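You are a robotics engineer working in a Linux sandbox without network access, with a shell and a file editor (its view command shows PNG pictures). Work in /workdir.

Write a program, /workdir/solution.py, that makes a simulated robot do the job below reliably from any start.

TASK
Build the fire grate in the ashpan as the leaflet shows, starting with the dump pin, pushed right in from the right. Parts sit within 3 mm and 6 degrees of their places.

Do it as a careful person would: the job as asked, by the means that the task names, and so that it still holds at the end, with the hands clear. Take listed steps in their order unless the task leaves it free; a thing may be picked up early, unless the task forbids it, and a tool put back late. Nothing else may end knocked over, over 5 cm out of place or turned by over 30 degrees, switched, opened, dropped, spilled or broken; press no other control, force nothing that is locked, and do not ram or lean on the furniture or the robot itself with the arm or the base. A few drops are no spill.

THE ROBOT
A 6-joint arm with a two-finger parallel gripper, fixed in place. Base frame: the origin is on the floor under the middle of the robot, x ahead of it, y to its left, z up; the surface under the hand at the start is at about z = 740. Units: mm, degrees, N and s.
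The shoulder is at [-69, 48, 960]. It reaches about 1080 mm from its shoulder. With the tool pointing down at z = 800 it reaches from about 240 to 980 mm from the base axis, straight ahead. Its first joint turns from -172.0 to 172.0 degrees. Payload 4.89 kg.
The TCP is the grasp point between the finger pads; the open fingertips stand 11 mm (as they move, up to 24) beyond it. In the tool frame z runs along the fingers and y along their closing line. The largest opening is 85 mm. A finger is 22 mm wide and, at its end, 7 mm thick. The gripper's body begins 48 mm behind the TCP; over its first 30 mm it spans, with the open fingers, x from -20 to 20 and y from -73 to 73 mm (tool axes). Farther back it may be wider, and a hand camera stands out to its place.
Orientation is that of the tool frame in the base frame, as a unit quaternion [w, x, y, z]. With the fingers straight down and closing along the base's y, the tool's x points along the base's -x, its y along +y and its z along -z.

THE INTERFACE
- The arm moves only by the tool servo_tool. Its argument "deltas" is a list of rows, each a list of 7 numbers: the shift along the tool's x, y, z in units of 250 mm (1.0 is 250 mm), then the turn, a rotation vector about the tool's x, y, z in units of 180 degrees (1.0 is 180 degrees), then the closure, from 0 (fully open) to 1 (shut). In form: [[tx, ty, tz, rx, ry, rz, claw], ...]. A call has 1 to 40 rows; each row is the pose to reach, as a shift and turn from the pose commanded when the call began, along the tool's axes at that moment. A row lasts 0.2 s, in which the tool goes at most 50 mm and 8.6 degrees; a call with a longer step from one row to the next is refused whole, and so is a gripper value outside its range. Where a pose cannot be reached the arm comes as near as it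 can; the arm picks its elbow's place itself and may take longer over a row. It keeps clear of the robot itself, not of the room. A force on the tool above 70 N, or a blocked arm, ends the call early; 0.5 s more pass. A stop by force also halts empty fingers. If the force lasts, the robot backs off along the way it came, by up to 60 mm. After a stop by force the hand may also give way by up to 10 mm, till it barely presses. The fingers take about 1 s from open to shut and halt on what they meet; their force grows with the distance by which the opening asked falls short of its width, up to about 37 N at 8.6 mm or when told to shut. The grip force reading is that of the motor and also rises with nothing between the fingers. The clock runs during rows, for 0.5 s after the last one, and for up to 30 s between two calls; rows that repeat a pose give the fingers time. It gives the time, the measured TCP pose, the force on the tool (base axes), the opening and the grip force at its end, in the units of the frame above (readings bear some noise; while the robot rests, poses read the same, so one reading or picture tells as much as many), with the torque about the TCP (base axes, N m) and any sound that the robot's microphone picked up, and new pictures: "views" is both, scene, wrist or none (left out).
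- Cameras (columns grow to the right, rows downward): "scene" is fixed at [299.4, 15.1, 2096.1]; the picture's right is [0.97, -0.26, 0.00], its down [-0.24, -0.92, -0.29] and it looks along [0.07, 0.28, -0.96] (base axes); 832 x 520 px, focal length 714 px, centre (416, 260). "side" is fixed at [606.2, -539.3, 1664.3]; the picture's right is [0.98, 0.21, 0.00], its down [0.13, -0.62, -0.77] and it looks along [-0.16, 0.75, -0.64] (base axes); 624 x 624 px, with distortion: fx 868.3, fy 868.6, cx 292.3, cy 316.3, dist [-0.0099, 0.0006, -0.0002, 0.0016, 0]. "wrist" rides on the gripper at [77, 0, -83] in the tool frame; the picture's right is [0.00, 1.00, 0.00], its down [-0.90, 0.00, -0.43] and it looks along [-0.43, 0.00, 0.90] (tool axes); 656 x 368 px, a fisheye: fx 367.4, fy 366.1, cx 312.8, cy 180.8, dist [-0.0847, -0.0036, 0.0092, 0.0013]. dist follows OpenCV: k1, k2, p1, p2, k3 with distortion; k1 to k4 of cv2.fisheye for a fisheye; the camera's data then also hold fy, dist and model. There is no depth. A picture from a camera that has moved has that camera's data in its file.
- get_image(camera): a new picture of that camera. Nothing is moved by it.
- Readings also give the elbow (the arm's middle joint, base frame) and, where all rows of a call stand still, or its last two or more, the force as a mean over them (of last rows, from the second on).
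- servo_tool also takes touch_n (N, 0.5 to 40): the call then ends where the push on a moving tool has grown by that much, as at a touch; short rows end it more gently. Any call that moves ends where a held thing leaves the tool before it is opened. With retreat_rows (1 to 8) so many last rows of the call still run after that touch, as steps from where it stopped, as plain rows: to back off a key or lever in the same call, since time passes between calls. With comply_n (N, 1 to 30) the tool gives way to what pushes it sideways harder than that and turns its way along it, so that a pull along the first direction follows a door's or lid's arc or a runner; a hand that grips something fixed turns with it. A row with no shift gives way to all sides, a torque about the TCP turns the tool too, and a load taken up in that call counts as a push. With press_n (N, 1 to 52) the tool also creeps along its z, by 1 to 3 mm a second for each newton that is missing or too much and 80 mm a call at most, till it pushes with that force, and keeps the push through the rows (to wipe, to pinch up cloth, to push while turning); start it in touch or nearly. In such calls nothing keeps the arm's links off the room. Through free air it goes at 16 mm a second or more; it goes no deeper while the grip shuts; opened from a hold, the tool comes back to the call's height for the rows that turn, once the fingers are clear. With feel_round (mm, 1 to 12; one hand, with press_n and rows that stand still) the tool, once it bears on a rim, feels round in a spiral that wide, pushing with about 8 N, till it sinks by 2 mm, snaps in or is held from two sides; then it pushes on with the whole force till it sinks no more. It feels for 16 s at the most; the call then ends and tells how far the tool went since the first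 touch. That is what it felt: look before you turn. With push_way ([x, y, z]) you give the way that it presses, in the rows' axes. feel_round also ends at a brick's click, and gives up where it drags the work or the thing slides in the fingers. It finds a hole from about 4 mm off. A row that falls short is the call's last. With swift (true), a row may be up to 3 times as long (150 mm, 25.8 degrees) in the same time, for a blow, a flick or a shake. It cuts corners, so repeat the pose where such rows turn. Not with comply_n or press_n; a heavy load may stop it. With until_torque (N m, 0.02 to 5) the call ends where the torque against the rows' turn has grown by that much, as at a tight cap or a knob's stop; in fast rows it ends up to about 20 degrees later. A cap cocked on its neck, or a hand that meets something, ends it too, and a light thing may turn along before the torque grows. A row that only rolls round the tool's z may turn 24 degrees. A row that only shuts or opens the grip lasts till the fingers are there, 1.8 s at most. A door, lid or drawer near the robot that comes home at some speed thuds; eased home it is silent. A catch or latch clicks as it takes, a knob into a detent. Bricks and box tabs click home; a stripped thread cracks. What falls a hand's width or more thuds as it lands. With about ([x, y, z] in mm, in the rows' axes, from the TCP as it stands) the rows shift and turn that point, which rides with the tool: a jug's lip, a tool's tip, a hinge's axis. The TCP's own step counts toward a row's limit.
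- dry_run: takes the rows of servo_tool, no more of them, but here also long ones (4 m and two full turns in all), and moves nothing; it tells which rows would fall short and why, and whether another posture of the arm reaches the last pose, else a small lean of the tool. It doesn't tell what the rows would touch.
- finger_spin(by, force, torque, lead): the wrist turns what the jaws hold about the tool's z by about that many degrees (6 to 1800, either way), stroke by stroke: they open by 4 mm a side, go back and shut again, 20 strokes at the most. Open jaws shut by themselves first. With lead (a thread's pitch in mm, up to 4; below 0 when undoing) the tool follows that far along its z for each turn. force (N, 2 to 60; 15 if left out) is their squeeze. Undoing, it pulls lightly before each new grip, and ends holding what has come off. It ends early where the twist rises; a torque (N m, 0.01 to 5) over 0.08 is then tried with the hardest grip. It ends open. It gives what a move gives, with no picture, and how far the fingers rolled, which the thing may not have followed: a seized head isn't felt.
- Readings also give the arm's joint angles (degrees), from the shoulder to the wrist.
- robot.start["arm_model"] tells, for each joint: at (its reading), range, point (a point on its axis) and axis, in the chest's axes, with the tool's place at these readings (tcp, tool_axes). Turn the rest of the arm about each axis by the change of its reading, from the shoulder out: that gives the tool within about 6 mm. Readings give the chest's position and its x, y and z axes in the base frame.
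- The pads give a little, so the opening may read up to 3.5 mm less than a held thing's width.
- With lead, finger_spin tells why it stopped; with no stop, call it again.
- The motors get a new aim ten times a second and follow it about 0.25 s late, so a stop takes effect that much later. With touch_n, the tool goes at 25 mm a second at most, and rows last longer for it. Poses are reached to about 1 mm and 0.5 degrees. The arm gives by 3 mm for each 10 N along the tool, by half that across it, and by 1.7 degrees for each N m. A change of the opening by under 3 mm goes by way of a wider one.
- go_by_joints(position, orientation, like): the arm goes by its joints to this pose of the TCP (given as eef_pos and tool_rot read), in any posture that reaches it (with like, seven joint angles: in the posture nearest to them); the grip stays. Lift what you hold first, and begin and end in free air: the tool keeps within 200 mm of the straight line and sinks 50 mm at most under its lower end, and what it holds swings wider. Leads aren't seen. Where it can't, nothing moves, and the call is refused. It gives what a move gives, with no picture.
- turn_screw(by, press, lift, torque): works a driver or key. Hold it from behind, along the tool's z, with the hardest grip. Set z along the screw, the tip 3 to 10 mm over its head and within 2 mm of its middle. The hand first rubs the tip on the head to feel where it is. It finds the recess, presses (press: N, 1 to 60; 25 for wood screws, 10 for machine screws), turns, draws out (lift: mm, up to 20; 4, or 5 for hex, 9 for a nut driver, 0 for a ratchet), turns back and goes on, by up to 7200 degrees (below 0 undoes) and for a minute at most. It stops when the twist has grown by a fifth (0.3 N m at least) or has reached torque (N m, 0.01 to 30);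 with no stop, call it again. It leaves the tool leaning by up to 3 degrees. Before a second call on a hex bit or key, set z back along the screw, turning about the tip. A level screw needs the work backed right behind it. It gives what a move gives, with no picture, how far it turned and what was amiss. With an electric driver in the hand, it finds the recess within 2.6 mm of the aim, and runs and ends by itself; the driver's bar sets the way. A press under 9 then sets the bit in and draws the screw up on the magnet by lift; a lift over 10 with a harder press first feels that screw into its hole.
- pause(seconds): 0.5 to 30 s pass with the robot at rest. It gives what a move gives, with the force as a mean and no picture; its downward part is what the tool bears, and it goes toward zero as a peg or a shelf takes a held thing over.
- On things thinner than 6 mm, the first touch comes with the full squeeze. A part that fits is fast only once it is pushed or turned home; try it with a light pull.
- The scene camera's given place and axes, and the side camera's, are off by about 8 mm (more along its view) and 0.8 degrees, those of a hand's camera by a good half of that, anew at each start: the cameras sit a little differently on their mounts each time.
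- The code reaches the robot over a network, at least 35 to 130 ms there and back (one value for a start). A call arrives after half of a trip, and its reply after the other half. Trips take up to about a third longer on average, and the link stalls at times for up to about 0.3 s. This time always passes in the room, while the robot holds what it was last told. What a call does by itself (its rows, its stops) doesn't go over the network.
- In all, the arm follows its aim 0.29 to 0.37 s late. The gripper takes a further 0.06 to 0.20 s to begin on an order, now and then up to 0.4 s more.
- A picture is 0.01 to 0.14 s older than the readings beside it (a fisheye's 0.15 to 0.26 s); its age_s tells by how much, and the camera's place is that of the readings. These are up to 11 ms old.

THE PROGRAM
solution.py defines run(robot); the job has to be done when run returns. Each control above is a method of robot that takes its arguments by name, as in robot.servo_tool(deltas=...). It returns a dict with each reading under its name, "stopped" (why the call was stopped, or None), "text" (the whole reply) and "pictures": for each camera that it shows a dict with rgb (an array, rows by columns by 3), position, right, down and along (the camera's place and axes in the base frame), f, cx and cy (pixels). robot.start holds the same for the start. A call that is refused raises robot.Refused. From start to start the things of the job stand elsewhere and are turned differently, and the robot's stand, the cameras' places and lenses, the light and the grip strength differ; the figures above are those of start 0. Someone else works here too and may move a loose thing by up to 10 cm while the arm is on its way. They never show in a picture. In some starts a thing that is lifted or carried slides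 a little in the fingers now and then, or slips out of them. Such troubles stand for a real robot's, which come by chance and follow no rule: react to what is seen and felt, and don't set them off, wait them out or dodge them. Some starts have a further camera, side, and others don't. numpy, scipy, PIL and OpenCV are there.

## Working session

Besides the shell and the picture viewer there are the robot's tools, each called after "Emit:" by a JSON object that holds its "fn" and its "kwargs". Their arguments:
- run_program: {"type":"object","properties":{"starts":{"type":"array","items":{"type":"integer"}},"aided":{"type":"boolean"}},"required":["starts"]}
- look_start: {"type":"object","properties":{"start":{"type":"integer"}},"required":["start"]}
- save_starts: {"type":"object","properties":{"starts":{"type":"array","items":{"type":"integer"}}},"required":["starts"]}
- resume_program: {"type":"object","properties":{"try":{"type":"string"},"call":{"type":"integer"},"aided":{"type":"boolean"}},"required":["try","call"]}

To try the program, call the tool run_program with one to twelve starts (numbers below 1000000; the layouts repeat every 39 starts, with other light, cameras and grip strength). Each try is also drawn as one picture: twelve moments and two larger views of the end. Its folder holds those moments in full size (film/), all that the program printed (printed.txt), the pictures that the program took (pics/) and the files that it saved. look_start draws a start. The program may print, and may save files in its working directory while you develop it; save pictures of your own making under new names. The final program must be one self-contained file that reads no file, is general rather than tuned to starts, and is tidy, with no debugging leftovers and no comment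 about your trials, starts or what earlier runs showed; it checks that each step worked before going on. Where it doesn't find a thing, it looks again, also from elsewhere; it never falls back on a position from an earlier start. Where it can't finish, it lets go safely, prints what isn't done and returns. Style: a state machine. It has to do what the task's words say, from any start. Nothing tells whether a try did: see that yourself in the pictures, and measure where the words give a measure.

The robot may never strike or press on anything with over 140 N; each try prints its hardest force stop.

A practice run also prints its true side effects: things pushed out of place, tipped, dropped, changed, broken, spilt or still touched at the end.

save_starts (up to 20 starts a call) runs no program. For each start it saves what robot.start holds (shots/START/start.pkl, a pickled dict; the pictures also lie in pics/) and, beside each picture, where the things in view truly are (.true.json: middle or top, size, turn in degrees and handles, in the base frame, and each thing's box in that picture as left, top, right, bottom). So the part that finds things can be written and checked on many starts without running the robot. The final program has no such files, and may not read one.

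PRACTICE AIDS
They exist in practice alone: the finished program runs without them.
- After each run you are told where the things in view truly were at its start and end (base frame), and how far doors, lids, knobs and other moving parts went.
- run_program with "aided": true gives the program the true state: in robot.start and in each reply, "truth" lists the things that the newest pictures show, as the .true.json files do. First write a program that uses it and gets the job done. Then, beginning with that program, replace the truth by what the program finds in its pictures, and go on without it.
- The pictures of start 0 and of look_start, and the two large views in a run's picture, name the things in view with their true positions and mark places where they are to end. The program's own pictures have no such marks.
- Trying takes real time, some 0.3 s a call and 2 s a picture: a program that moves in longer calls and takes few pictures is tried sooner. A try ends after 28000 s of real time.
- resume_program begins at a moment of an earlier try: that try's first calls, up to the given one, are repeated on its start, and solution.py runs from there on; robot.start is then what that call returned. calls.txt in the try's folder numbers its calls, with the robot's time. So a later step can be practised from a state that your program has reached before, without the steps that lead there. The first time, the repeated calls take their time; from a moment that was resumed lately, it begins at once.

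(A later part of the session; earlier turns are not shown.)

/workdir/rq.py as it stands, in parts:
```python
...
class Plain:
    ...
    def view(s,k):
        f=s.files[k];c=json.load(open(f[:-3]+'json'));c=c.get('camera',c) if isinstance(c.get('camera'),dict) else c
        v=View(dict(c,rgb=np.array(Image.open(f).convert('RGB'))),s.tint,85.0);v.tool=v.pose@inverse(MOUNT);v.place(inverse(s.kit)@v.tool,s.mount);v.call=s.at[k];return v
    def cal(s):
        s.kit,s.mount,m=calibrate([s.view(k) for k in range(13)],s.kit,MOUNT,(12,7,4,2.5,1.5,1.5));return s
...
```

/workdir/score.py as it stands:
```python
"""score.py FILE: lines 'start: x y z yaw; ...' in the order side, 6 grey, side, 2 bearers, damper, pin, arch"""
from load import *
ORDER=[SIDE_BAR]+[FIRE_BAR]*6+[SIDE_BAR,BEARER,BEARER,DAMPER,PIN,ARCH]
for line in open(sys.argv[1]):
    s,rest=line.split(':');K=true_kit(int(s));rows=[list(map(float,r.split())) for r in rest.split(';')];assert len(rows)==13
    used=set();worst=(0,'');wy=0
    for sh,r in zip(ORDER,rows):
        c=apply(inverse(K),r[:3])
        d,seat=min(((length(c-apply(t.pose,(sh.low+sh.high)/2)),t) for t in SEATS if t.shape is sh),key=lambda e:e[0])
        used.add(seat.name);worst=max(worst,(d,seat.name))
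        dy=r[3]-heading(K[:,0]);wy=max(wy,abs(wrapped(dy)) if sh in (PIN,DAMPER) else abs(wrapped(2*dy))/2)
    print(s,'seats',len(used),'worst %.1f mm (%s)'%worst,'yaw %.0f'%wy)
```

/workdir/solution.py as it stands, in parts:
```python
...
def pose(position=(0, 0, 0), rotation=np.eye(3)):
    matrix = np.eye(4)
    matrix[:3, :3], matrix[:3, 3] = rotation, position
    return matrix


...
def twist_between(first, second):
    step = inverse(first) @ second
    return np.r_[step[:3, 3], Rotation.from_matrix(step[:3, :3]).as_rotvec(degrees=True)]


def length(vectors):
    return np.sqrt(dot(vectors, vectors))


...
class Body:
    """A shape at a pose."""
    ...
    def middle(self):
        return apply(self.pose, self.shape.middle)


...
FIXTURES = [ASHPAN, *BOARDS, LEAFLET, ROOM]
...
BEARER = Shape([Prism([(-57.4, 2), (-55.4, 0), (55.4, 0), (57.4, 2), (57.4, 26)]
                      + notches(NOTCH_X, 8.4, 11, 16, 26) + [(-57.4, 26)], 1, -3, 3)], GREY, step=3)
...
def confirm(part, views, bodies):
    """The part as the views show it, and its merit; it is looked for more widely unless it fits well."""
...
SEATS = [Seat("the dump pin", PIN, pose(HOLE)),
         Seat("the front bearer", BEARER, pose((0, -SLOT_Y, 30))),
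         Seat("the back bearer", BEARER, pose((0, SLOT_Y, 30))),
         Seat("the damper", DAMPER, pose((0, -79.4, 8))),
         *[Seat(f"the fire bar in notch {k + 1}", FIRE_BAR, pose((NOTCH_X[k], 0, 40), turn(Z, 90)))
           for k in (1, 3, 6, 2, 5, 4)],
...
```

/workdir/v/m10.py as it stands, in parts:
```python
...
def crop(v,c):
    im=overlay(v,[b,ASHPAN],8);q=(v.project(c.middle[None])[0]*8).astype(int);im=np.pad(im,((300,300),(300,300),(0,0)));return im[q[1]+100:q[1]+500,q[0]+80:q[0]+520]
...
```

Emit:
{"fn": "run_program", "kwargs": {"starts": [234,246,247,248,249,250,251,252,253,254,255,256]}}

```text
start 234: the program ran to its end; ended at 754 s after 515 calls; force stops 0; side effects: none; picture: runs/039_start234/film.png
truly, at the start (base frame, mm): tall side bar middle [272.0, 598.0, 768.0], turned -45.0 degrees; grey fire bar middle [402.0, 677.0, 754.0], turned 16.0 degrees; grey fire bar middle [371.0, 391.0, 743.0], turned -23.0 degrees; grey fire bar middle [293.0, 576.0, 764.0], turned -45.0 degrees; grey fire bar middle [315.0, 555.0, 764.0], turned -45.0 degrees; grey fire bar middle [429.0, 202.0, 754.0], turned 168.0 degrees; grey fire bar middle [380.0, 270.0, 754.0], turned -22.0 degrees; tall side bar middle [336.0, 534.0, 768.0], turned -45.0 degrees; toothed bearer middle [647.0, 315.0, 759.0], turned -45.0 degrees; toothed bearer middle [679.0, 346.0, 759.0], turned -45.0 degrees; red damper middle [707.0, 374.0, 779.0], turned -45.0 degrees; dump pin middle [585.0, 249.0, 748.0], turned -10.0 degrees; steel fire arch middle [83.0, 602.0, 760.0], turned 86.0 degrees
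truly, at the end (base frame, mm): tall side bar middle [465.0, 455.0, 798.0], turned -45.0 degrees; grey fire bar middle [509.0, 411.0, 794.0], turned -45.0 degrees; grey fire bar middle [500.0, 420.0, 794.0], turned -45.0 degrees; grey fire bar middle [474.0, 446.0, 794.0], turned -45.0 degrees; grey fire bar middle [491.0, 428.0, 794.0], turned -45.0 degrees; grey fire bar middle [482.0, 437.0, 794.0], turned 135.0 degrees; grey fire bar middle [517.0, 402.0, 794.0], turned -45.0 degrees; tall side bar middle [526.0, 394.0, 798.0], turned -45.0 degrees; toothed bearer middle [463.0, 392.0, 783.0], turned -45.0 degrees; toothed bearer middle [527.0, 456.0, 783.0], turned -45.0 degrees; red damper middle [435.0, 364.0, 781.0], turned -45.0 degrees; dump pin middle [468.0, 388.0, 767.0], turned -45.0 degrees; steel fire arch middle [530.0, 460.0, 818.0], turned 135.0 degrees; fire grate leaflet middle [688.0, 618.0, 873.0], turned -47.0 degrees; red spring buckle middle [824.0, 223.0, 765.0], turned -39.0 degrees; red clamp block middle [778.0, 177.0, 744.0], turned -52.0 degrees

start 246: the program ran to its end; ended at 1170 s after 714 calls; force stops 0; side effects: none; picture: runs/039_start246/film.png
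truly, at the start (base frame, mm): tall side bar middle [715.0, 130.0, 768.0], turned -90.0 degrees; grey fire bar middle [698.0, 254.0, 754.0], turned -85.0 degrees; grey fire bar middle [715.0, 160.0, 764.0], turned -90.0 degrees; grey fire bar middle [715.0, 100.0, 764.0], turned -90.0 degrees; grey fire bar middle [614.0, -11.0, 754.0], turned -180.0 degrees; grey fire bar middle [839.0, -3.0, 754.0], turned -3.0 degrees; grey fire bar middle [865.0, -185.0, 754.0], turned -171.0 degrees; tall side bar middle [715.0, 40.0, 768.0], turned -90.0 degrees; toothed bearer middle [780.0, -335.0, 759.0], turned -90.0 degrees; toothed bearer middle [825.0, -335.0, 759.0], turned -90.0 degrees; red damper middle [865.0, -335.0, 779.0], turned -90.0 degrees; dump pin middle [696.0, -293.0, 748.0], turned -131.0 degrees; steel fire arch middle [866.0, 191.0, 760.0], turned -70.0 degrees
truly, at the end (base frame, mm): tall side bar middle [750.0, -106.0, 798.0], turned -90.0 degrees; grey fire bar middle [750.0, -169.0, 794.0], turned -90.0 degrees; grey fire bar middle [749.0, -119.0, 794.0], turned -90.0 degrees; grey fire bar middle [750.0, -144.0, 794.0], turned -90.0 degrees; grey fire bar middle [751.0, -182.0, 794.0], turned 90.0 degrees; grey fire bar middle [750.0, -131.0, 794.0], turned -90.0 degrees; grey fire bar middle [749.0, -156.0, 794.0], turned -90.0 degrees; tall side bar middle [750.0, -194.0, 798.0], turned -90.0 degrees; toothed bearer middle [705.0, -150.0, 783.0], turned -90.0 degrees; toothed bearer middle [795.0, -150.0, 783.0], turned -90.0 degrees; red damper middle [665.0, -150.0, 781.0], turned -90.0 degrees; dump pin middle [705.0, -156.0, 767.0], turned -90.0 degrees; steel fire arch middle [801.0, -149.0, 818.0], turned -90.0 degrees; fire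 grate leaflet middle [1010.0, -196.0, 873.0], turned -90.0 degrees; brass hanger nut middle [665.0, -500.0, 745.0], turned -90.0 degrees; red clamp block middle [775.0, -525.0, 744.0], turned -97.0 degrees
CARRY: the part has slipped out
CARRY: the part has slipped out
NUDGE: the part could not be gripped as it lay
CARRY: the part has slipped out

start 247: the program ran to its end; ended at 706 s after 438 calls; force stops 0; side effects: none; picture: runs/039_start247/film.png
truly, at the start (base frame, mm): tall side bar middle [484.0, 598.0, 768.0], turned -45.0 degrees; grey fire bar middle [602.0, 343.0, 758.0], turned -57.0 degrees; grey fire bar middle [463.0, 619.0, 764.0], turned -45.0 degrees; grey fire bar middle [375.0, 654.0, 754.0], turned 136.0 degrees; grey fire bar middle [552.0, 664.0, 754.0], turned -136.0 degrees; grey fire bar middle [668.0, 508.0, 754.0], turned -42.0 degrees; grey fire bar middle [590.0, 491.0, 764.0], turned -45.0 degrees; tall side bar middle [548.0, 534.0, 768.0], turned -45.0 degrees; toothed bearer middle [859.0, 315.0, 759.0], turned -45.0 degrees; toothed bearer middle [891.0, 346.0, 759.0], turned -45.0 degrees; red damper middle [919.0, 374.0, 779.0], turned -45.0 degrees; dump pin middle [732.0, 179.0, 748.0], turned -112.0 degrees; steel fire arch middle [578.0, 709.0, 760.0], turned 131.0 degrees
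truly, at the end (base frame, mm): tall side bar middle [676.0, 455.0, 798.0], turned -45.0 degrees; grey fire bar middle [729.0, 402.0, 794.0], turned -45.0 degrees; grey fire bar middle [686.0, 447.0, 794.0], turned -45.0 degrees; grey fire bar middle [694.0, 438.0, 794.0], turned 135.0 degrees; grey fire bar middle [720.0, 411.0, 794.0], turned 135.0 degrees; grey fire bar middle [711.0, 419.0, 794.0], turned -45.0 degrees; grey fire bar middle [703.0, 429.0, 794.0], turned -45.0 degrees; tall side bar middle [737.0, 393.0, 798.0], turned -45.0 degrees; toothed bearer middle [676.0, 392.0, 783.0], turned -45.0 degrees; toothed bearer middle [739.0, 456.0, 783.0], turned -45.0 degrees; red damper middle [647.0, 363.0, 781.0], turned -45.0 degrees; dump pin middle [680.0, 388.0, 767.0], turned -45.0 degrees; steel fire arch middle [743.0, 460.0, 818.0], turned 135.0 degrees; fire grate leaflet middle [861.0, 656.0, 873.0], turned -44.0 degrees; red spring buckle middle [1036.0, 223.0, 765.0], turned -39.0 degrees; brass axlebox cover middle [971.0, 44.0, 756.0], turned -45.0 degrees

start 248: the program ran to its end; ended at 822 s after 549 calls; force stops 0; side effects: none; picture: runs/039_start248/film.png
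truly, at the start (base frame, mm): tall side bar middle [378.0, 633.0, 768.0], turned -45.0 degrees; grey fire bar middle [310.0, 766.0, 754.0], turned -143.0 degrees; grey fire bar middle [260.0, 682.0, 754.0], turned -104.0 degrees; grey fire bar middle [400.0, 612.0, 764.0], turned -45.0 degrees; grey fire bar middle [532.0, 320.0, 754.0], turned 102.0 degrees; grey fire bar middle [580.0, 569.0, 754.0], turned -52.0 degrees; grey fire bar middle [356.0, 484.0, 754.0], turned 26.0 degrees; tall side bar middle [442.0, 569.0, 768.0], turned -45.0 degrees; toothed bearer middle [753.0, 350.0, 759.0], turned -45.0 degrees; toothed bearer middle [785.0, 382.0, 759.0], turned -45.0 degrees; red damper middle [813.0, 410.0, 779.0], turned -45.0 degrees; dump pin middle [713.0, 238.0, 746.0], turned -38.0 degrees; steel fire arch middle [486.0, 791.0, 760.0], turned -105.0 degrees
truly, at the end (base frame, mm): tall side bar middle [570.0, 490.0, 798.0], turned -45.0 degrees; grey fire bar middle [614.0, 446.0, 794.0], turned 135.0 degrees; grey fire bar middle [588.0, 473.0, 794.0], turned 135.0 degrees; grey fire bar middle [580.0, 481.0, 794.0], turned -45.0 degrees; grey fire bar middle [623.0, 437.0, 794.0], turned 135.0 degrees; grey fire bar middle [606.0, 455.0, 794.0], turned -45.0 degrees; grey fire bar middle [597.0, 463.0, 794.0], turned -45.0 degrees; tall side bar middle [632.0, 428.0, 798.0], turned -45.0 degrees; toothed bearer middle [570.0, 428.0, 783.0], turned -45.0 degrees; toothed bearer middle [633.0, 491.0, 783.0], turned -45.0 degrees; red damper middle [541.0, 399.0, 781.0], turned -45.0 degrees; dump pin middle [574.0, 423.0, 767.0], turned -45.0 degrees; steel fire arch middle [636.0, 495.0, 818.0], turned -45.0 degrees; fire grate leaflet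 middle [804.0, 652.0, 873.0], turned -47.0 degrees; red spring buckle middle [930.0, 258.0, 765.0], turned -39.0 degrees; red clamp block middle [884.0, 212.0, 744.0], turned -52.0 degrees
CHECK: the fire bar in notch 6 is not in its place

start 249: the program ran to its end; ended at 736 s after 461 calls; force stops 0; side effects: none; picture: runs/039_start249/film.png
truly, at the start (base frame, mm): tall side bar middle [272.0, 598.0, 768.0], turned -45.0 degrees; grey fire bar middle [230.0, 640.0, 764.0], turned -45.0 degrees; grey fire bar middle [251.0, 619.0, 764.0], turned -45.0 degrees; grey fire bar middle [330.0, 326.0, 754.0], turned -41.0 degrees; grey fire bar middle [221.0, 693.0, 754.0], turned -38.0 degrees; grey fire bar middle [437.0, 515.0, 755.0], turned -20.0 degrees; grey fire bar middle [339.0, 393.0, 754.0], turned -51.0 degrees; tall side bar middle [336.0, 534.0, 768.0], turned -45.0 degrees; toothed bearer middle [647.0, 315.0, 759.0], turned -45.0 degrees; toothed bearer middle [679.0, 346.0, 759.0], turned -45.0 degrees; red damper middle [707.0, 374.0, 779.0], turned -45.0 degrees; dump pin middle [546.0, 128.0, 746.0], turned -172.0 degrees; steel fire arch middle [413.0, 670.0, 760.0], turned -77.0 degrees
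truly, at the end (base frame, mm): tall side bar middle [464.0, 455.0, 798.0], turned -45.0 degrees; grey fire bar middle [472.0, 446.0, 794.0], turned -45.0 degrees; grey fire bar middle [491.0, 429.0, 794.0], turned -45.0 degrees; grey fire bar middle [517.0, 402.0, 794.0], turned -45.0 degrees; grey fire bar middle [507.0, 410.0, 794.0], turned -45.0 degrees; grey fire bar middle [499.0, 420.0, 794.0], turned -45.0 degrees; grey fire bar middle [483.0, 438.0, 794.0], turned -45.0 degrees; tall side bar middle [525.0, 393.0, 798.0], turned -45.0 degrees; toothed bearer middle [463.0, 392.0, 783.0], turned -45.0 degrees; toothed bearer middle [527.0, 456.0, 783.0], turned -45.0 degrees; red damper middle [434.0, 364.0, 781.0], turned -45.0 degrees; dump pin middle [468.0, 388.0, 767.0], turned -45.0 degrees; steel fire arch middle [531.0, 460.0, 818.0], turned -45.0 degrees; fire grate leaflet middle [692.0, 621.0, 873.0], turned -45.0 degrees; red spring buckle middle [824.0, 223.0, 765.0], turned -39.0 degrees; red clamp block middle [778.0, 177.0, 744.0], turned -52.0 degrees

start 250: the program ran to its end; ended at 787 s after 490 calls; force stops 0; side effects: none; picture: runs/039_start250/film.png
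truly, at the start (base frame, mm): tall side bar middle [449.0, 562.0, 768.0], turned -45.0 degrees; grey fire bar middle [409.0, 677.0, 754.0], turned 86.0 degrees; grey fire bar middle [351.0, 515.0, 754.0], turned -140.0 degrees; grey fire bar middle [564.0, 665.0, 754.0], turned 104.0 degrees; grey fire bar middle [491.0, 520.0, 764.0], turned -45.0 degrees; grey fire bar middle [450.0, 365.0, 754.0], turned -46.0 degrees; grey fire bar middle [663.0, 576.0, 754.0], turned -168.0 degrees; tall side bar middle [513.0, 499.0, 768.0], turned -45.0 degrees; toothed bearer middle [824.0, 279.0, 759.0], turned -45.0 degrees; toothed bearer middle [856.0, 311.0, 759.0], turned -45.0 degrees; red damper middle [884.0, 339.0, 779.0], turned -45.0 degrees; dump pin middle [715.0, 261.0, 746.0], turned 20.0 degrees; steel fire arch middle [478.0, 274.0, 760.0], turned 62.0 degrees
truly, at the end (base frame, mm): tall side bar middle [641.0, 419.0, 798.0], turned -45.0 degrees; grey fire bar middle [685.0, 376.0, 794.0], turned 135.0 degrees; grey fire bar middle [694.0, 367.0, 794.0], turned 135.0 degrees; grey fire bar middle [676.0, 384.0, 794.0], turned -45.0 degrees; grey fire bar middle [650.0, 411.0, 794.0], turned -45.0 degrees; grey fire bar middle [668.0, 393.0, 794.0], turned -45.0 degrees; grey fire bar middle [659.0, 402.0, 794.0], turned 135.0 degrees; tall side bar middle [702.0, 358.0, 798.0], turned -45.0 degrees; toothed bearer middle [640.0, 357.0, 783.0], turned -45.0 degrees; toothed bearer middle [704.0, 421.0, 783.0], turned -45.0 degrees; red damper middle [611.0, 329.0, 781.0], turned -45.0 degrees; dump pin middle [644.0, 352.0, 767.0], turned -45.0 degrees; steel fire arch middle [707.0, 424.0, 818.0], turned 135.0 degrees; fire grate leaflet middle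 [869.0, 586.0, 873.0], turned -45.0 degrees; red spring buckle middle [1001.0, 187.0, 765.0], turned -39.0 degrees; red clamp block middle [955.0, 141.0, 744.0], turned -52.0 degrees

start 251: the program ran to its end; ended at 725 s after 487 calls; force stops 0; side effects: none; picture: runs/039_start251/film.png
truly, at the start (base frame, mm): tall side bar middle [343.0, 527.0, 768.0], turned -45.0 degrees; grey fire bar middle [285.0, 435.0, 754.0], turned 45.0 degrees; grey fire bar middle [210.0, 612.0, 754.0], turned 32.0 degrees; grey fire bar middle [342.0, 664.0, 754.0], turned -50.0 degrees; grey fire bar middle [399.0, 305.0, 754.0], turned -144.0 degrees; grey fire bar middle [497.0, 414.0, 754.0], turned 133.0 degrees; grey fire bar middle [492.0, 195.0, 754.0], turned -2.0 degrees; tall side bar middle [407.0, 463.0, 768.0], turned -45.0 degrees; toothed bearer middle [718.0, 244.0, 759.0], turned -45.0 degrees; toothed bearer middle [750.0, 276.0, 759.0], turned -45.0 degrees; red damper middle [777.0, 304.0, 779.0], turned -45.0 degrees; dump pin middle [736.0, 104.0, 746.0], turned 63.0 degrees; steel fire arch middle [445.0, 619.0, 760.0], turned -71.0 degrees; brass hanger nut middle [753.0, 46.0, 745.0], turned -45.0 degrees; steel centre nut middle [810.0, 67.0, 746.0], turned -45.0 degrees; brass hanger nut middle [788.0, 11.0, 745.0], turned -45.0 degrees
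truly, at the end (base frame, mm): tall side bar middle [535.0, 385.0, 798.0], turned -45.0 degrees; grey fire bar middle [579.0, 341.0, 794.0], turned -45.0 degrees; grey fire bar middle [552.0, 367.0, 794.0], turned -45.0 degrees; grey fire bar middle [587.0, 331.0, 794.0], turned -45.0 degrees; grey fire bar middle [561.0, 358.0, 794.0], turned 135.0 degrees; grey fire bar middle [570.0, 350.0, 794.0], turned 135.0 degrees; grey fire bar middle [542.0, 375.0, 794.0], turned -45.0 degrees; tall side bar middle [597.0, 323.0, 798.0], turned -45.0 degrees; toothed bearer middle [533.0, 322.0, 783.0], turned -45.0 degrees; toothed bearer middle [597.0, 386.0, 783.0], turned -45.0 degrees; red damper middle [506.0, 293.0, 781.0], turned -45.0 degrees; dump pin middle [539.0, 317.0, 767.0], turned -45.0 degrees; steel fire arch middle [601.0, 389.0, 818.0], turned -45.0 degrees; fire grate leaflet middle [741.0, 562.0, 873.0], turned -43.0 degrees; red spring buckle middle [894.0, 152.0, 765.0], turned -39.0 degrees; red clamp block middle [849.0, 106.0, 744.0], turned -52.0 degrees

start 252: the program ran to its end; ended at 863 s after 533 calls; force stops 0; side effects: none; picture: runs/039_start252/film.png
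truly, at the start (base frame, mm): tall side bar middle [308.0, 633.0, 768.0], turned -45.0 degrees; grey fire bar middle [265.0, 675.0, 764.0], turned -45.0 degrees; grey fire bar middle [286.0, 654.0, 764.0], turned -45.0 degrees; grey fire bar middle [211.0, 585.0, 754.0], turned 36.0 degrees; grey fire bar middle [276.0, 721.0, 754.0], turned -48.0 degrees; grey fire bar middle [375.0, 362.0, 754.0], turned -126.0 degrees; grey fire bar middle [320.0, 454.0, 754.0], turned -58.0 degrees; tall side bar middle [371.0, 569.0, 768.0], turned -45.0 degrees; toothed bearer middle [682.0, 350.0, 759.0], turned -45.0 degrees; toothed bearer middle [714.0, 382.0, 759.0], turned -45.0 degrees; red damper middle [742.0, 410.0, 779.0], turned -45.0 degrees; dump pin middle [613.0, 202.0, 746.0], turned 171.0 degrees; steel fire arch middle [454.0, 648.0, 760.0], turned -45.0 degrees; fire grate leaflet middle [675.0, 685.0, 873.0], turned -43.0 degrees
truly, at the end (base frame, mm): tall side bar middle [499.0, 491.0, 798.0], turned -45.0 degrees; grey fire bar middle [508.0, 481.0, 794.0], turned -45.0 degrees; grey fire bar middle [526.0, 465.0, 794.0], turned -45.0 degrees; grey fire bar middle [543.0, 446.0, 794.0], turned -45.0 degrees; grey fire bar middle [534.0, 455.0, 794.0], turned -45.0 degrees; grey fire bar middle [553.0, 438.0, 794.0], turned -45.0 degrees; grey fire bar middle [516.0, 472.0, 794.0], turned -45.0 degrees; tall side bar middle [561.0, 429.0, 798.0], turned -45.0 degrees; toothed bearer middle [498.0, 428.0, 783.0], turned -45.0 degrees; toothed bearer middle [562.0, 492.0, 783.0], turned -45.0 degrees; red damper middle [471.0, 399.0, 781.0], turned -45.0 degrees; dump pin middle [503.0, 423.0, 767.0], turned -45.0 degrees; steel fire arch middle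 [565.0, 495.0, 818.0], turned -45.0 degrees; fire grate leaflet middle [675.0, 685.0, 873.0], turned -43.0 degrees; red spring buckle middle [859.0, 258.0, 765.0], turned -39.0 degrees; red clamp block middle [813.0, 212.0, 744.0], turned -52.0 degrees
VERIFY: a part has left its place

start 253: the program ran to its end; ended at 799 s after 533 calls; force stops 0; side effects: none; picture: runs/039_start253/film.png
truly, at the start (base frame, mm): tall side bar middle [308.0, 562.0, 768.0], turned -45.0 degrees; grey fire bar middle [214.0, 638.0, 754.0], turned -121.0 degrees; grey fire bar middle [286.0, 583.0, 764.0], turned -45.0 degrees; grey fire bar middle [528.0, 549.0, 754.0], turned -139.0 degrees; grey fire bar middle [461.0, 571.0, 754.0], turned -141.0 degrees; grey fire bar middle [421.0, 320.0, 743.0], turned -117.0 degrees; grey fire bar middle [414.0, 456.0, 764.0], turned -45.0 degrees; tall side bar middle [371.0, 499.0, 768.0], turned -45.0 degrees; toothed bearer middle [682.0, 279.0, 759.0], turned -45.0 degrees; toothed bearer middle [714.0, 311.0, 759.0], turned -45.0 degrees; red damper middle [742.0, 339.0, 779.0], turned -45.0 degrees; dump pin middle [731.0, 181.0, 746.0], turned -118.0 degrees; steel fire arch middle [495.0, 744.0, 760.0], turned -152.0 degrees; brass hanger nut middle [718.0, 81.0, 745.0], turned -45.0 degrees; brass hanger nut middle [753.0, 46.0, 745.0], turned -45.0 degrees; steel centre nut middle [774.0, 103.0, 746.0], turned -45.0 degrees
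truly, at the end (base frame, mm): tall side bar middle [499.0, 419.0, 798.0], turned -45.0 degrees; grey fire bar middle [517.0, 402.0, 794.0], turned 135.0 degrees; grey fire bar middle [509.0, 411.0, 794.0], turned -45.0 degrees; grey fire bar middle [553.0, 367.0, 794.0], turned 135.0 degrees; grey fire bar middle [544.0, 375.0, 794.0], turned 135.0 degrees; grey fire bar middle [535.0, 385.0, 794.0], turned -45.0 degrees; grey fire bar middle [527.0, 394.0, 794.0], turned -45.0 degrees; tall side bar middle [561.0, 358.0, 798.0], turned -45.0 degrees; toothed bearer middle [499.0, 357.0, 783.0], turned -45.0 degrees; toothed bearer middle [562.0, 421.0, 783.0], turned -45.0 degrees; red damper middle [471.0, 329.0, 781.0], turned -45.0 degrees; dump pin middle [503.0, 352.0, 767.0], turned -45.0 degrees; steel fire arch middle [566.0, 425.0, 818.0], turned 135.0 degrees; fire grate leaflet middle [708.0, 572.0, 873.0], turned -41.0 degrees; brass hanger nut middle [718.0, 81.0, 745.0], turned -45.0 degrees; red clamp block middle [813.0, 141.0, 744.0], turned -52.0 degrees
GRASP: the fingers do not hold the part

start 254: the program ran to its end; ended at 755 s after 481 calls; force stops 0; side effects: none; picture: runs/039_start254/film.png
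truly, at the start (base frame, mm): tall side bar middle [565.0, 180.0, 768.0], turned -90.0 degrees; grey fire bar middle [631.0, 275.0, 754.0], turned 94.0 degrees; grey fire bar middle [754.0, 180.0, 754.0], turned 106.0 degrees; grey fire bar middle [434.0, 46.0, 754.0], turned 164.0 degrees; grey fire bar middle [405.0, -93.0, 754.0], turned -95.0 degrees; grey fire bar middle [689.0, 18.0, 754.0], turned 73.0 degrees; grey fire bar middle [728.0, -90.0, 754.0], turned -178.0 degrees; tall side bar middle [565.0, 90.0, 768.0], turned -90.0 degrees; toothed bearer middle [630.0, -285.0, 759.0], turned -90.0 degrees; toothed bearer middle [675.0, -285.0, 759.0], turned -90.0 degrees; red damper middle [715.0, -285.0, 779.0], turned -90.0 degrees; dump pin middle [456.0, -371.0, 746.0], turned 163.0 degrees; steel fire arch middle [697.0, 356.0, 760.0], turned -150.0 degrees; brass hanger nut middle [515.0, -450.0, 745.0], turned -90.0 degrees; steel centre nut middle [570.0, -475.0, 746.0], turned -90.0 degrees
truly, at the end (base frame, mm): tall side bar middle [599.0, -56.0, 798.0], turned -90.0 degrees; grey fire bar middle [601.0, -93.0, 794.0], turned 90.0 degrees; grey fire bar middle [599.0, -131.0, 794.0], turned 90.0 degrees; grey fire bar middle [600.0, -69.0, 794.0], turned 90.0 degrees; grey fire bar middle [600.0, -119.0, 794.0], turned -90.0 degrees; grey fire bar middle [599.0, -106.0, 794.0], turned 90.0 degrees; grey fire bar middle [600.0, -81.0, 794.0], turned 90.0 degrees; tall side bar middle [599.0, -144.0, 798.0], turned -90.0 degrees; toothed bearer middle [555.0, -100.0, 783.0], turned -90.0 degrees; toothed bearer middle [645.0, -100.0, 783.0], turned -90.0 degrees; red damper middle [515.0, -100.0, 781.0], turned -90.0 degrees; dump pin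 middle [555.0, -106.0, 767.0], turned -90.0 degrees; steel fire arch middle [650.0, -100.0, 818.0], turned -90.0 degrees; fire grate leaflet middle [884.0, -83.0, 873.0], turned -90.0 degrees; red spring buckle middle [690.0, -475.0, 765.0], turned -84.0 degrees; red clamp block middle [625.0, -475.0, 744.0], turned -97.0 degrees

start 255: the program ran to its end; ended at 919 s after 619 calls; force stops 0; side effects: none; picture: runs/039_start255/film.png
truly, at the start (base frame, mm): tall side bar middle [565.0, 180.0, 768.0], turned -90.0 degrees; grey fire bar middle [449.0, 141.0, 754.0], turned 156.0 degrees; grey fire bar middle [576.0, 321.0, 754.0], turned 39.0 degrees; grey fire bar middle [721.0, -61.0, 754.0], turned -166.0 degrees; grey fire bar middle [449.0, -44.0, 755.0], turned -98.0 degrees; grey fire bar middle [503.0, -12.0, 754.0], turned 84.0 degrees; grey fire bar middle [479.0, -151.0, 743.0], turned -6.0 degrees; tall side bar middle [565.0, 90.0, 768.0], turned -90.0 degrees; toothed bearer middle [630.0, -285.0, 759.0], turned -90.0 degrees; toothed bearer middle [675.0, -285.0, 759.0], turned -90.0 degrees; red damper middle [715.0, -285.0, 779.0], turned -90.0 degrees; dump pin middle [573.0, -319.0, 746.0], turned 81.0 degrees; steel fire arch middle [795.0, 183.0, 760.0], turned 175.0 degrees; brass axlebox cover middle [518.0, -555.0, 756.0], turned -90.0 degrees; brass hanger nut middle [515.0, -500.0, 745.0], turned -90.0 degrees; brass hanger nut middle [515.0, -450.0, 745.0], turned -90.0 degrees
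truly, at the end (base frame, mm): tall side bar middle [600.0, -56.0, 798.0], turned -90.0 degrees; grey fire bar middle [600.0, -81.0, 794.0], turned 90.0 degrees; grey fire bar middle [600.0, -93.0, 794.0], turned -90.0 degrees; grey fire bar middle [601.0, -118.0, 794.0], turned 90.0 degrees; grey fire bar middle [599.0, -68.0, 794.0], turned -90.0 degrees; grey fire bar middle [600.0, -131.0, 794.0], turned 90.0 degrees; grey fire bar middle [599.0, -105.0, 794.0], turned 90.0 degrees; tall side bar middle [600.0, -143.0, 798.0], turned -90.0 degrees; toothed bearer middle [555.0, -99.0, 783.0], turned -90.0 degrees; red damper middle [515.0, -100.0, 781.0], turned -90.0 degrees; dump pin middle [555.0, -106.0, 767.0], turned -90.0 degrees; steel fire arch middle [650.0, -99.0, 818.0], turned 90.0 degrees; fire grate leaflet middle [873.0, -87.0, 873.0], turned -87.0 degrees; red spring buckle middle [690.0, -475.0, 765.0], turned -84.0 degrees; red clamp block middle [625.0, -475.0, 744.0], turned -97.0 degrees; brass hanger nut middle [515.0, -450.0, 745.0], turned -90.0 degrees
SET_DOWN: the fingers do not hold the part
CARRY: the part has slipped out
GRASP: the part is caught, or has slipped out

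start 256: the program ran to its end; ended at 903 s after 559 calls; force stops 0; side effects: none; picture: runs/039_start256/film.png
truly, at the start (base frame, mm): tall side bar middle [665.0, 180.0, 768.0], turned -90.0 degrees; grey fire bar middle [571.0, 228.0, 754.0], turned 178.0 degrees; grey fire bar middle [704.0, 319.0, 754.0], turned 135.0 degrees; grey fire bar middle [665.0, 150.0, 764.0], turned -90.0 degrees; grey fire bar middle [516.0, -11.0, 754.0], turned 12.0 degrees; grey fire bar middle [560.0, -111.0, 754.0], turned 5.0 degrees; grey fire bar middle [784.0, -89.0, 762.0], turned 0.0 degrees; tall side bar middle [665.0, 90.0, 768.0], turned -90.0 degrees; toothed bearer middle [730.0, -285.0, 759.0], turned -90.0 degrees; toothed bearer middle [775.0, -285.0, 759.0], turned -90.0 degrees; red damper middle [815.0, -285.0, 779.0], turned -90.0 degrees; dump pin middle [841.0, -385.0, 746.0], turned 170.0 degrees; steel fire arch middle [819.0, 188.0, 760.0], turned 81.0 degrees
truly, at the end (base frame, mm): tall side bar middle [701.0, -56.0, 798.0], turned -90.0 degrees; grey fire bar middle [699.0, -131.0, 794.0], turned 90.0 degrees; grey fire bar middle [699.0, -81.0, 794.0], turned 90.0 degrees; grey fire bar middle [700.0, -69.0, 794.0], turned -90.0 degrees; grey fire bar middle [699.0, -94.0, 794.0], turned 90.0 degrees; grey fire bar middle [699.0, -119.0, 794.0], turned 90.0 degrees; grey fire bar middle [700.0, -106.0, 794.0], turned -90.0 degrees; tall side bar middle [699.0, -143.0, 798.0], turned -90.0 degrees; toothed bearer middle [655.0, -100.0, 783.0], turned -90.0 degrees; toothed bearer middle [745.0, -100.0, 783.0], turned -90.0 degrees; red damper middle [615.0, -100.0, 781.0], turned -90.0 degrees; dump pin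 middle [655.0, -106.0, 767.0], turned -90.0 degrees; steel fire arch middle [750.0, -100.0, 818.0], turned 90.0 degrees; fire grate leaflet middle [965.0, -103.0, 873.0], turned -91.0 degrees; brass hanger nut middle [615.0, -450.0, 745.0], turned -90.0 degrees; red clamp block middle [725.0, -475.0, 744.0], turned -97.0 degrees
CARRY: the part has slipped out
```

```bash
cd /workdir && cmp solution.py tidy_039.py && echo same && cat > end039.txt <<'EOF'
234: 465 455 798 -45;509 411 794 -45;500 420 794 -45;474 446 794 -45;491 428 794 -45;482 437 794 135;517 402 794 -45;526 394 798 -45;463 392 783 -45;527 456 783 -45;435 364 781 -45;468 388 767 -45;530 460 818 135
246: 750 -106 798 -90;750 -169 794 -90;749 -119 794 -90;750 -144 794 -90;751 -182 794 90;750 -131 794 -90;749 -156 794 -90;750 -194 798 -90;705 -150 783 -90;795 -150 783 -90;665 -150 781 -90;705 -156 767 -90;801 -149 818 -90
247: 676 455 798 -45;729 402 794 -45;686 447 794 -45;694 438 794 135;720 411 794 135;711 419 794 -45;703 429 794 -45;737 393 798 -45;676 392 783 -45;739 456 783 -45;647 363 781 -45;680 388 767 -45;743 460 818 135
248: 570 490 798 -45;614 446 794 135;588 473 794 135;580 481 794 -45;623 437 794 135;606 455 794 -45;597 463 794 -45;632 428 798 -45;570 428 783 -45;633 491 783 -45;541 399 781 -45;574 423 767 -45;636 495 818 -45
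249: 464 455 798 -45;472 446 794 -45;491 429 794 -45;517 402 794 -45;507 410 794 -45;499 420 794 -45;483 438 794 -45;525 393 798 -45;463 392 783 -45;527 456 783 -45;434 364 781 -45;468 388 767 -45;531 460 818 -45
250: 641 419 798 -45;685 376 794 135;694 367 794 135;676 384 794 -45;650 411 794 -45;668 393 794 -45;659 402 794 135;702 358 798 -45;640 357 783 -45;704 421 783 -45;611 329 781 -45;644 352 767 -45;707 424 818 135
251: 535 385 798 -45;579 341 794 -45;552 367 794 -45;587 331 794 -45;561 358 794 135;570 350 794 135;542 375 794 -45;597 323 798 -45;533 322 783 -45;597 386 783 -45;506 293 781 -45;539 317 767 -45;601 389 818 -45
252: 499 491 798 -45;508 481 794 -45;526 465 794 -45;543 446 794 -45;534 455 794 -45;553 438 794 -45;516 472 794 -45;561 429 798 -45;498 428 783 -45;562 492 783 -45;471 399 781 -45;503 423 767 -45;565 495 818 -45
253: 499 419 798 -45;517 402 794 135;509 411 794 -45;553 367 794 135;544 375 794 135;535 385 794 -45;527 394 794 -45;561 358 798 -45;499 357 783 -45;562 421 783 -45;471 329 781 -45;503 352 767 -45;566 425 818 135
254: 599 -56 798 -90;601 -93 794 90;599 -131 794 90;600 -69 794 90;600 -119 794 -90;599 -106 794 90;600 -81 794 90;599 -144 798 -90;555 -100 783 -90;645 -100 783 -90;515 -100 781 -90;555 -106 767 -90;650 -100 818 -90
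255: 600 -56 798 -90;600 -81 794 90;600 -93 794 -90;601 -118 794 90;599 -68 794 -90;600 -131 794 90;599 -105 794 90;600 -143 798 -90;555 -99 783 -90;555 -99 783 -90;515 -100 781 -90;555 -106 767 -90;650 -99 818 90
256: 701 -56 798 -90;699 -131 794 90;699 -81 794 90;700 -69 794 -90;699 -94 794 90;699 -119 794 90;700 -106 794 -90;699 -143 798 -90;655 -100 783 -90;745 -100 783 -90;615 -100 781 -90;655 -106 767 -90;750 -100 818 90
EOF
echo "(255: the back bearer is not listed; its row repeats the front one, so 12 seats are expected)"; python3 score.py end039.txt
cat > t_255.py <<'EOF'
from rq import *
from PIL import ImageDraw
M=Image.new('RGB',(1600,1200))
for i,s in enumerate([234,*range(246,257)]):
    f=sorted(glob.glob(f'runs/039_start{s}/pics/*_wrist.png'),key=lambda p:int(p.split('/')[-1].split('_')[0]))
    im=Image.open(f[-2]).convert('RGB').crop((130,30,530,330)); ImageDraw.Draw(im).text((4,4),str(s),fill=(255,255,0)); M.paste(im,((i%4)*400,(i//4)*300))
p=Plain('039_start255').cal()
back=[s for s in SEATS if s.name=='the back bearer'][0];b=Body(BEARER,back.pose)
for i,k in enumerate((-8,-7,-4,-1)):
    im=Image.open(p.files[k]).convert('RGB').crop((130,30,530,330)); ImageDraw.Draw(im).text((4,4),'255 call %d'%p.at[k],fill=(255,255,0)); M.paste(im,(i*400,900))
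M.save('m.png')
# the last pair of close views of the bearer before the arch hides it
bodies={s:Body(s.shape,s.pose) for s in SEATS}
for k in range(13,len(p.files)-1):
    v=p.view(k);e,a=v.pose[:3,3],v.pose[:3,2];hit=e+a*(b.middle[2]-e[2])/a[2]
    if length(hit-b.middle)<10 and e[2]<280:
        seen,m=confirm(b,[v,p.view(k+1)],FIXTURES+[bodies[SEATS[0]],bodies[SEATS[1]]]);print('call',v.call,'merit %.2f'%m,twist_between(b.pose@pose(BEARER.middle),seen.pose@pose(BEARER.middle)).round(1));break
EOF
python3 t_255.py
```

```text
same
(255: the back bearer is not listed; its row repeats the front one, so 12 seats are expected)
234 seats 13 worst 1.0 mm (the fire arch) yaw 0
246 seats 13 worst 2.1 mm (the fire bar in notch 7) yaw 0
247 seats 13 worst 1.4 mm (the fire bar in notch 2) yaw 0
248 seats 13 worst 1.6 mm (the fire bar in notch 4) yaw 0
249 seats 13 worst 1.5 mm (the fire bar in notch 6) yaw 0
250 seats 13 worst 1.2 mm (the dump pin) yaw 0
251 seats 13 worst 2.2 mm (the dump pin) yaw 0
252 seats 13 worst 1.6 mm (the damper) yaw 0
253 seats 13 worst 1.5 mm (the fire bar in notch 4) yaw 0
254 seats 13 worst 1.6 mm (the fire bar in notch 4) yaw 0
255 seats 12 worst 1.5 mm (the fire bar in notch 6) yaw 0
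256 seats 13 worst 1.6 mm (the left side bar) yaw 0
call 131 merit 0.72 [-0.9  0.8  0.6 -0.5  0.1  0.1]
```

View /workdir/m.png

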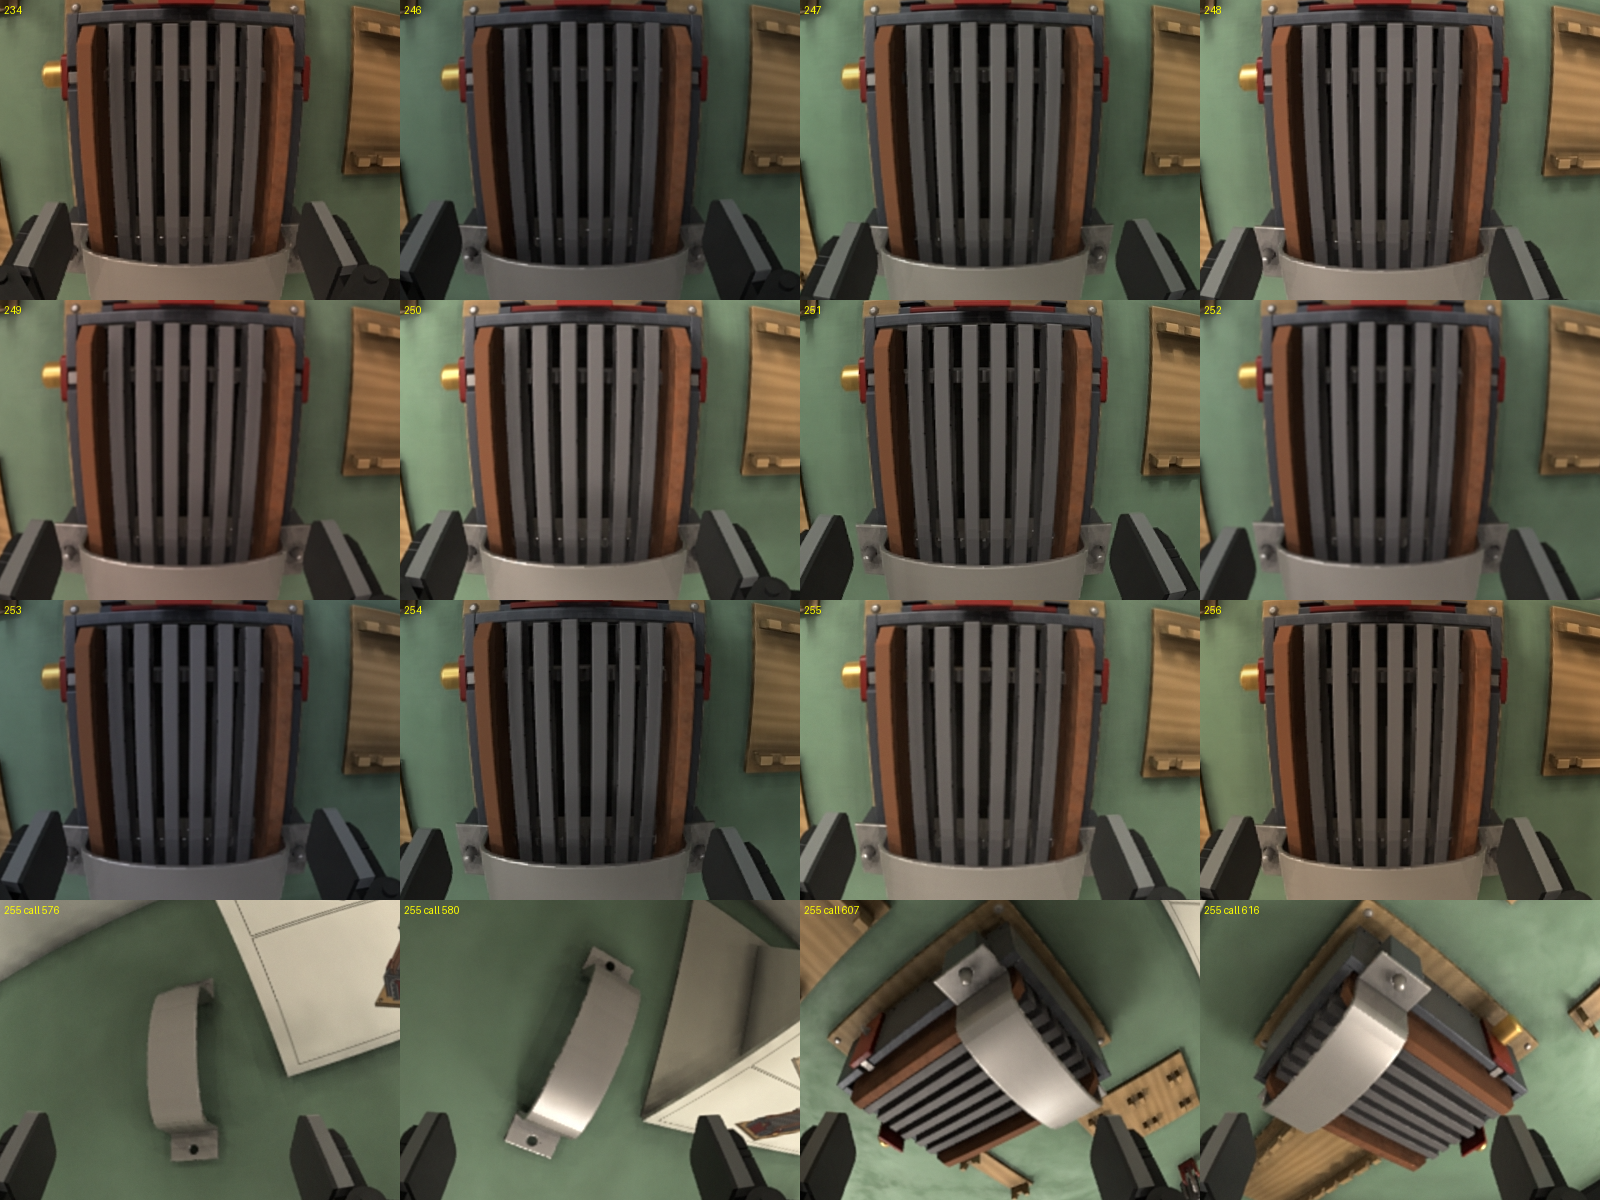

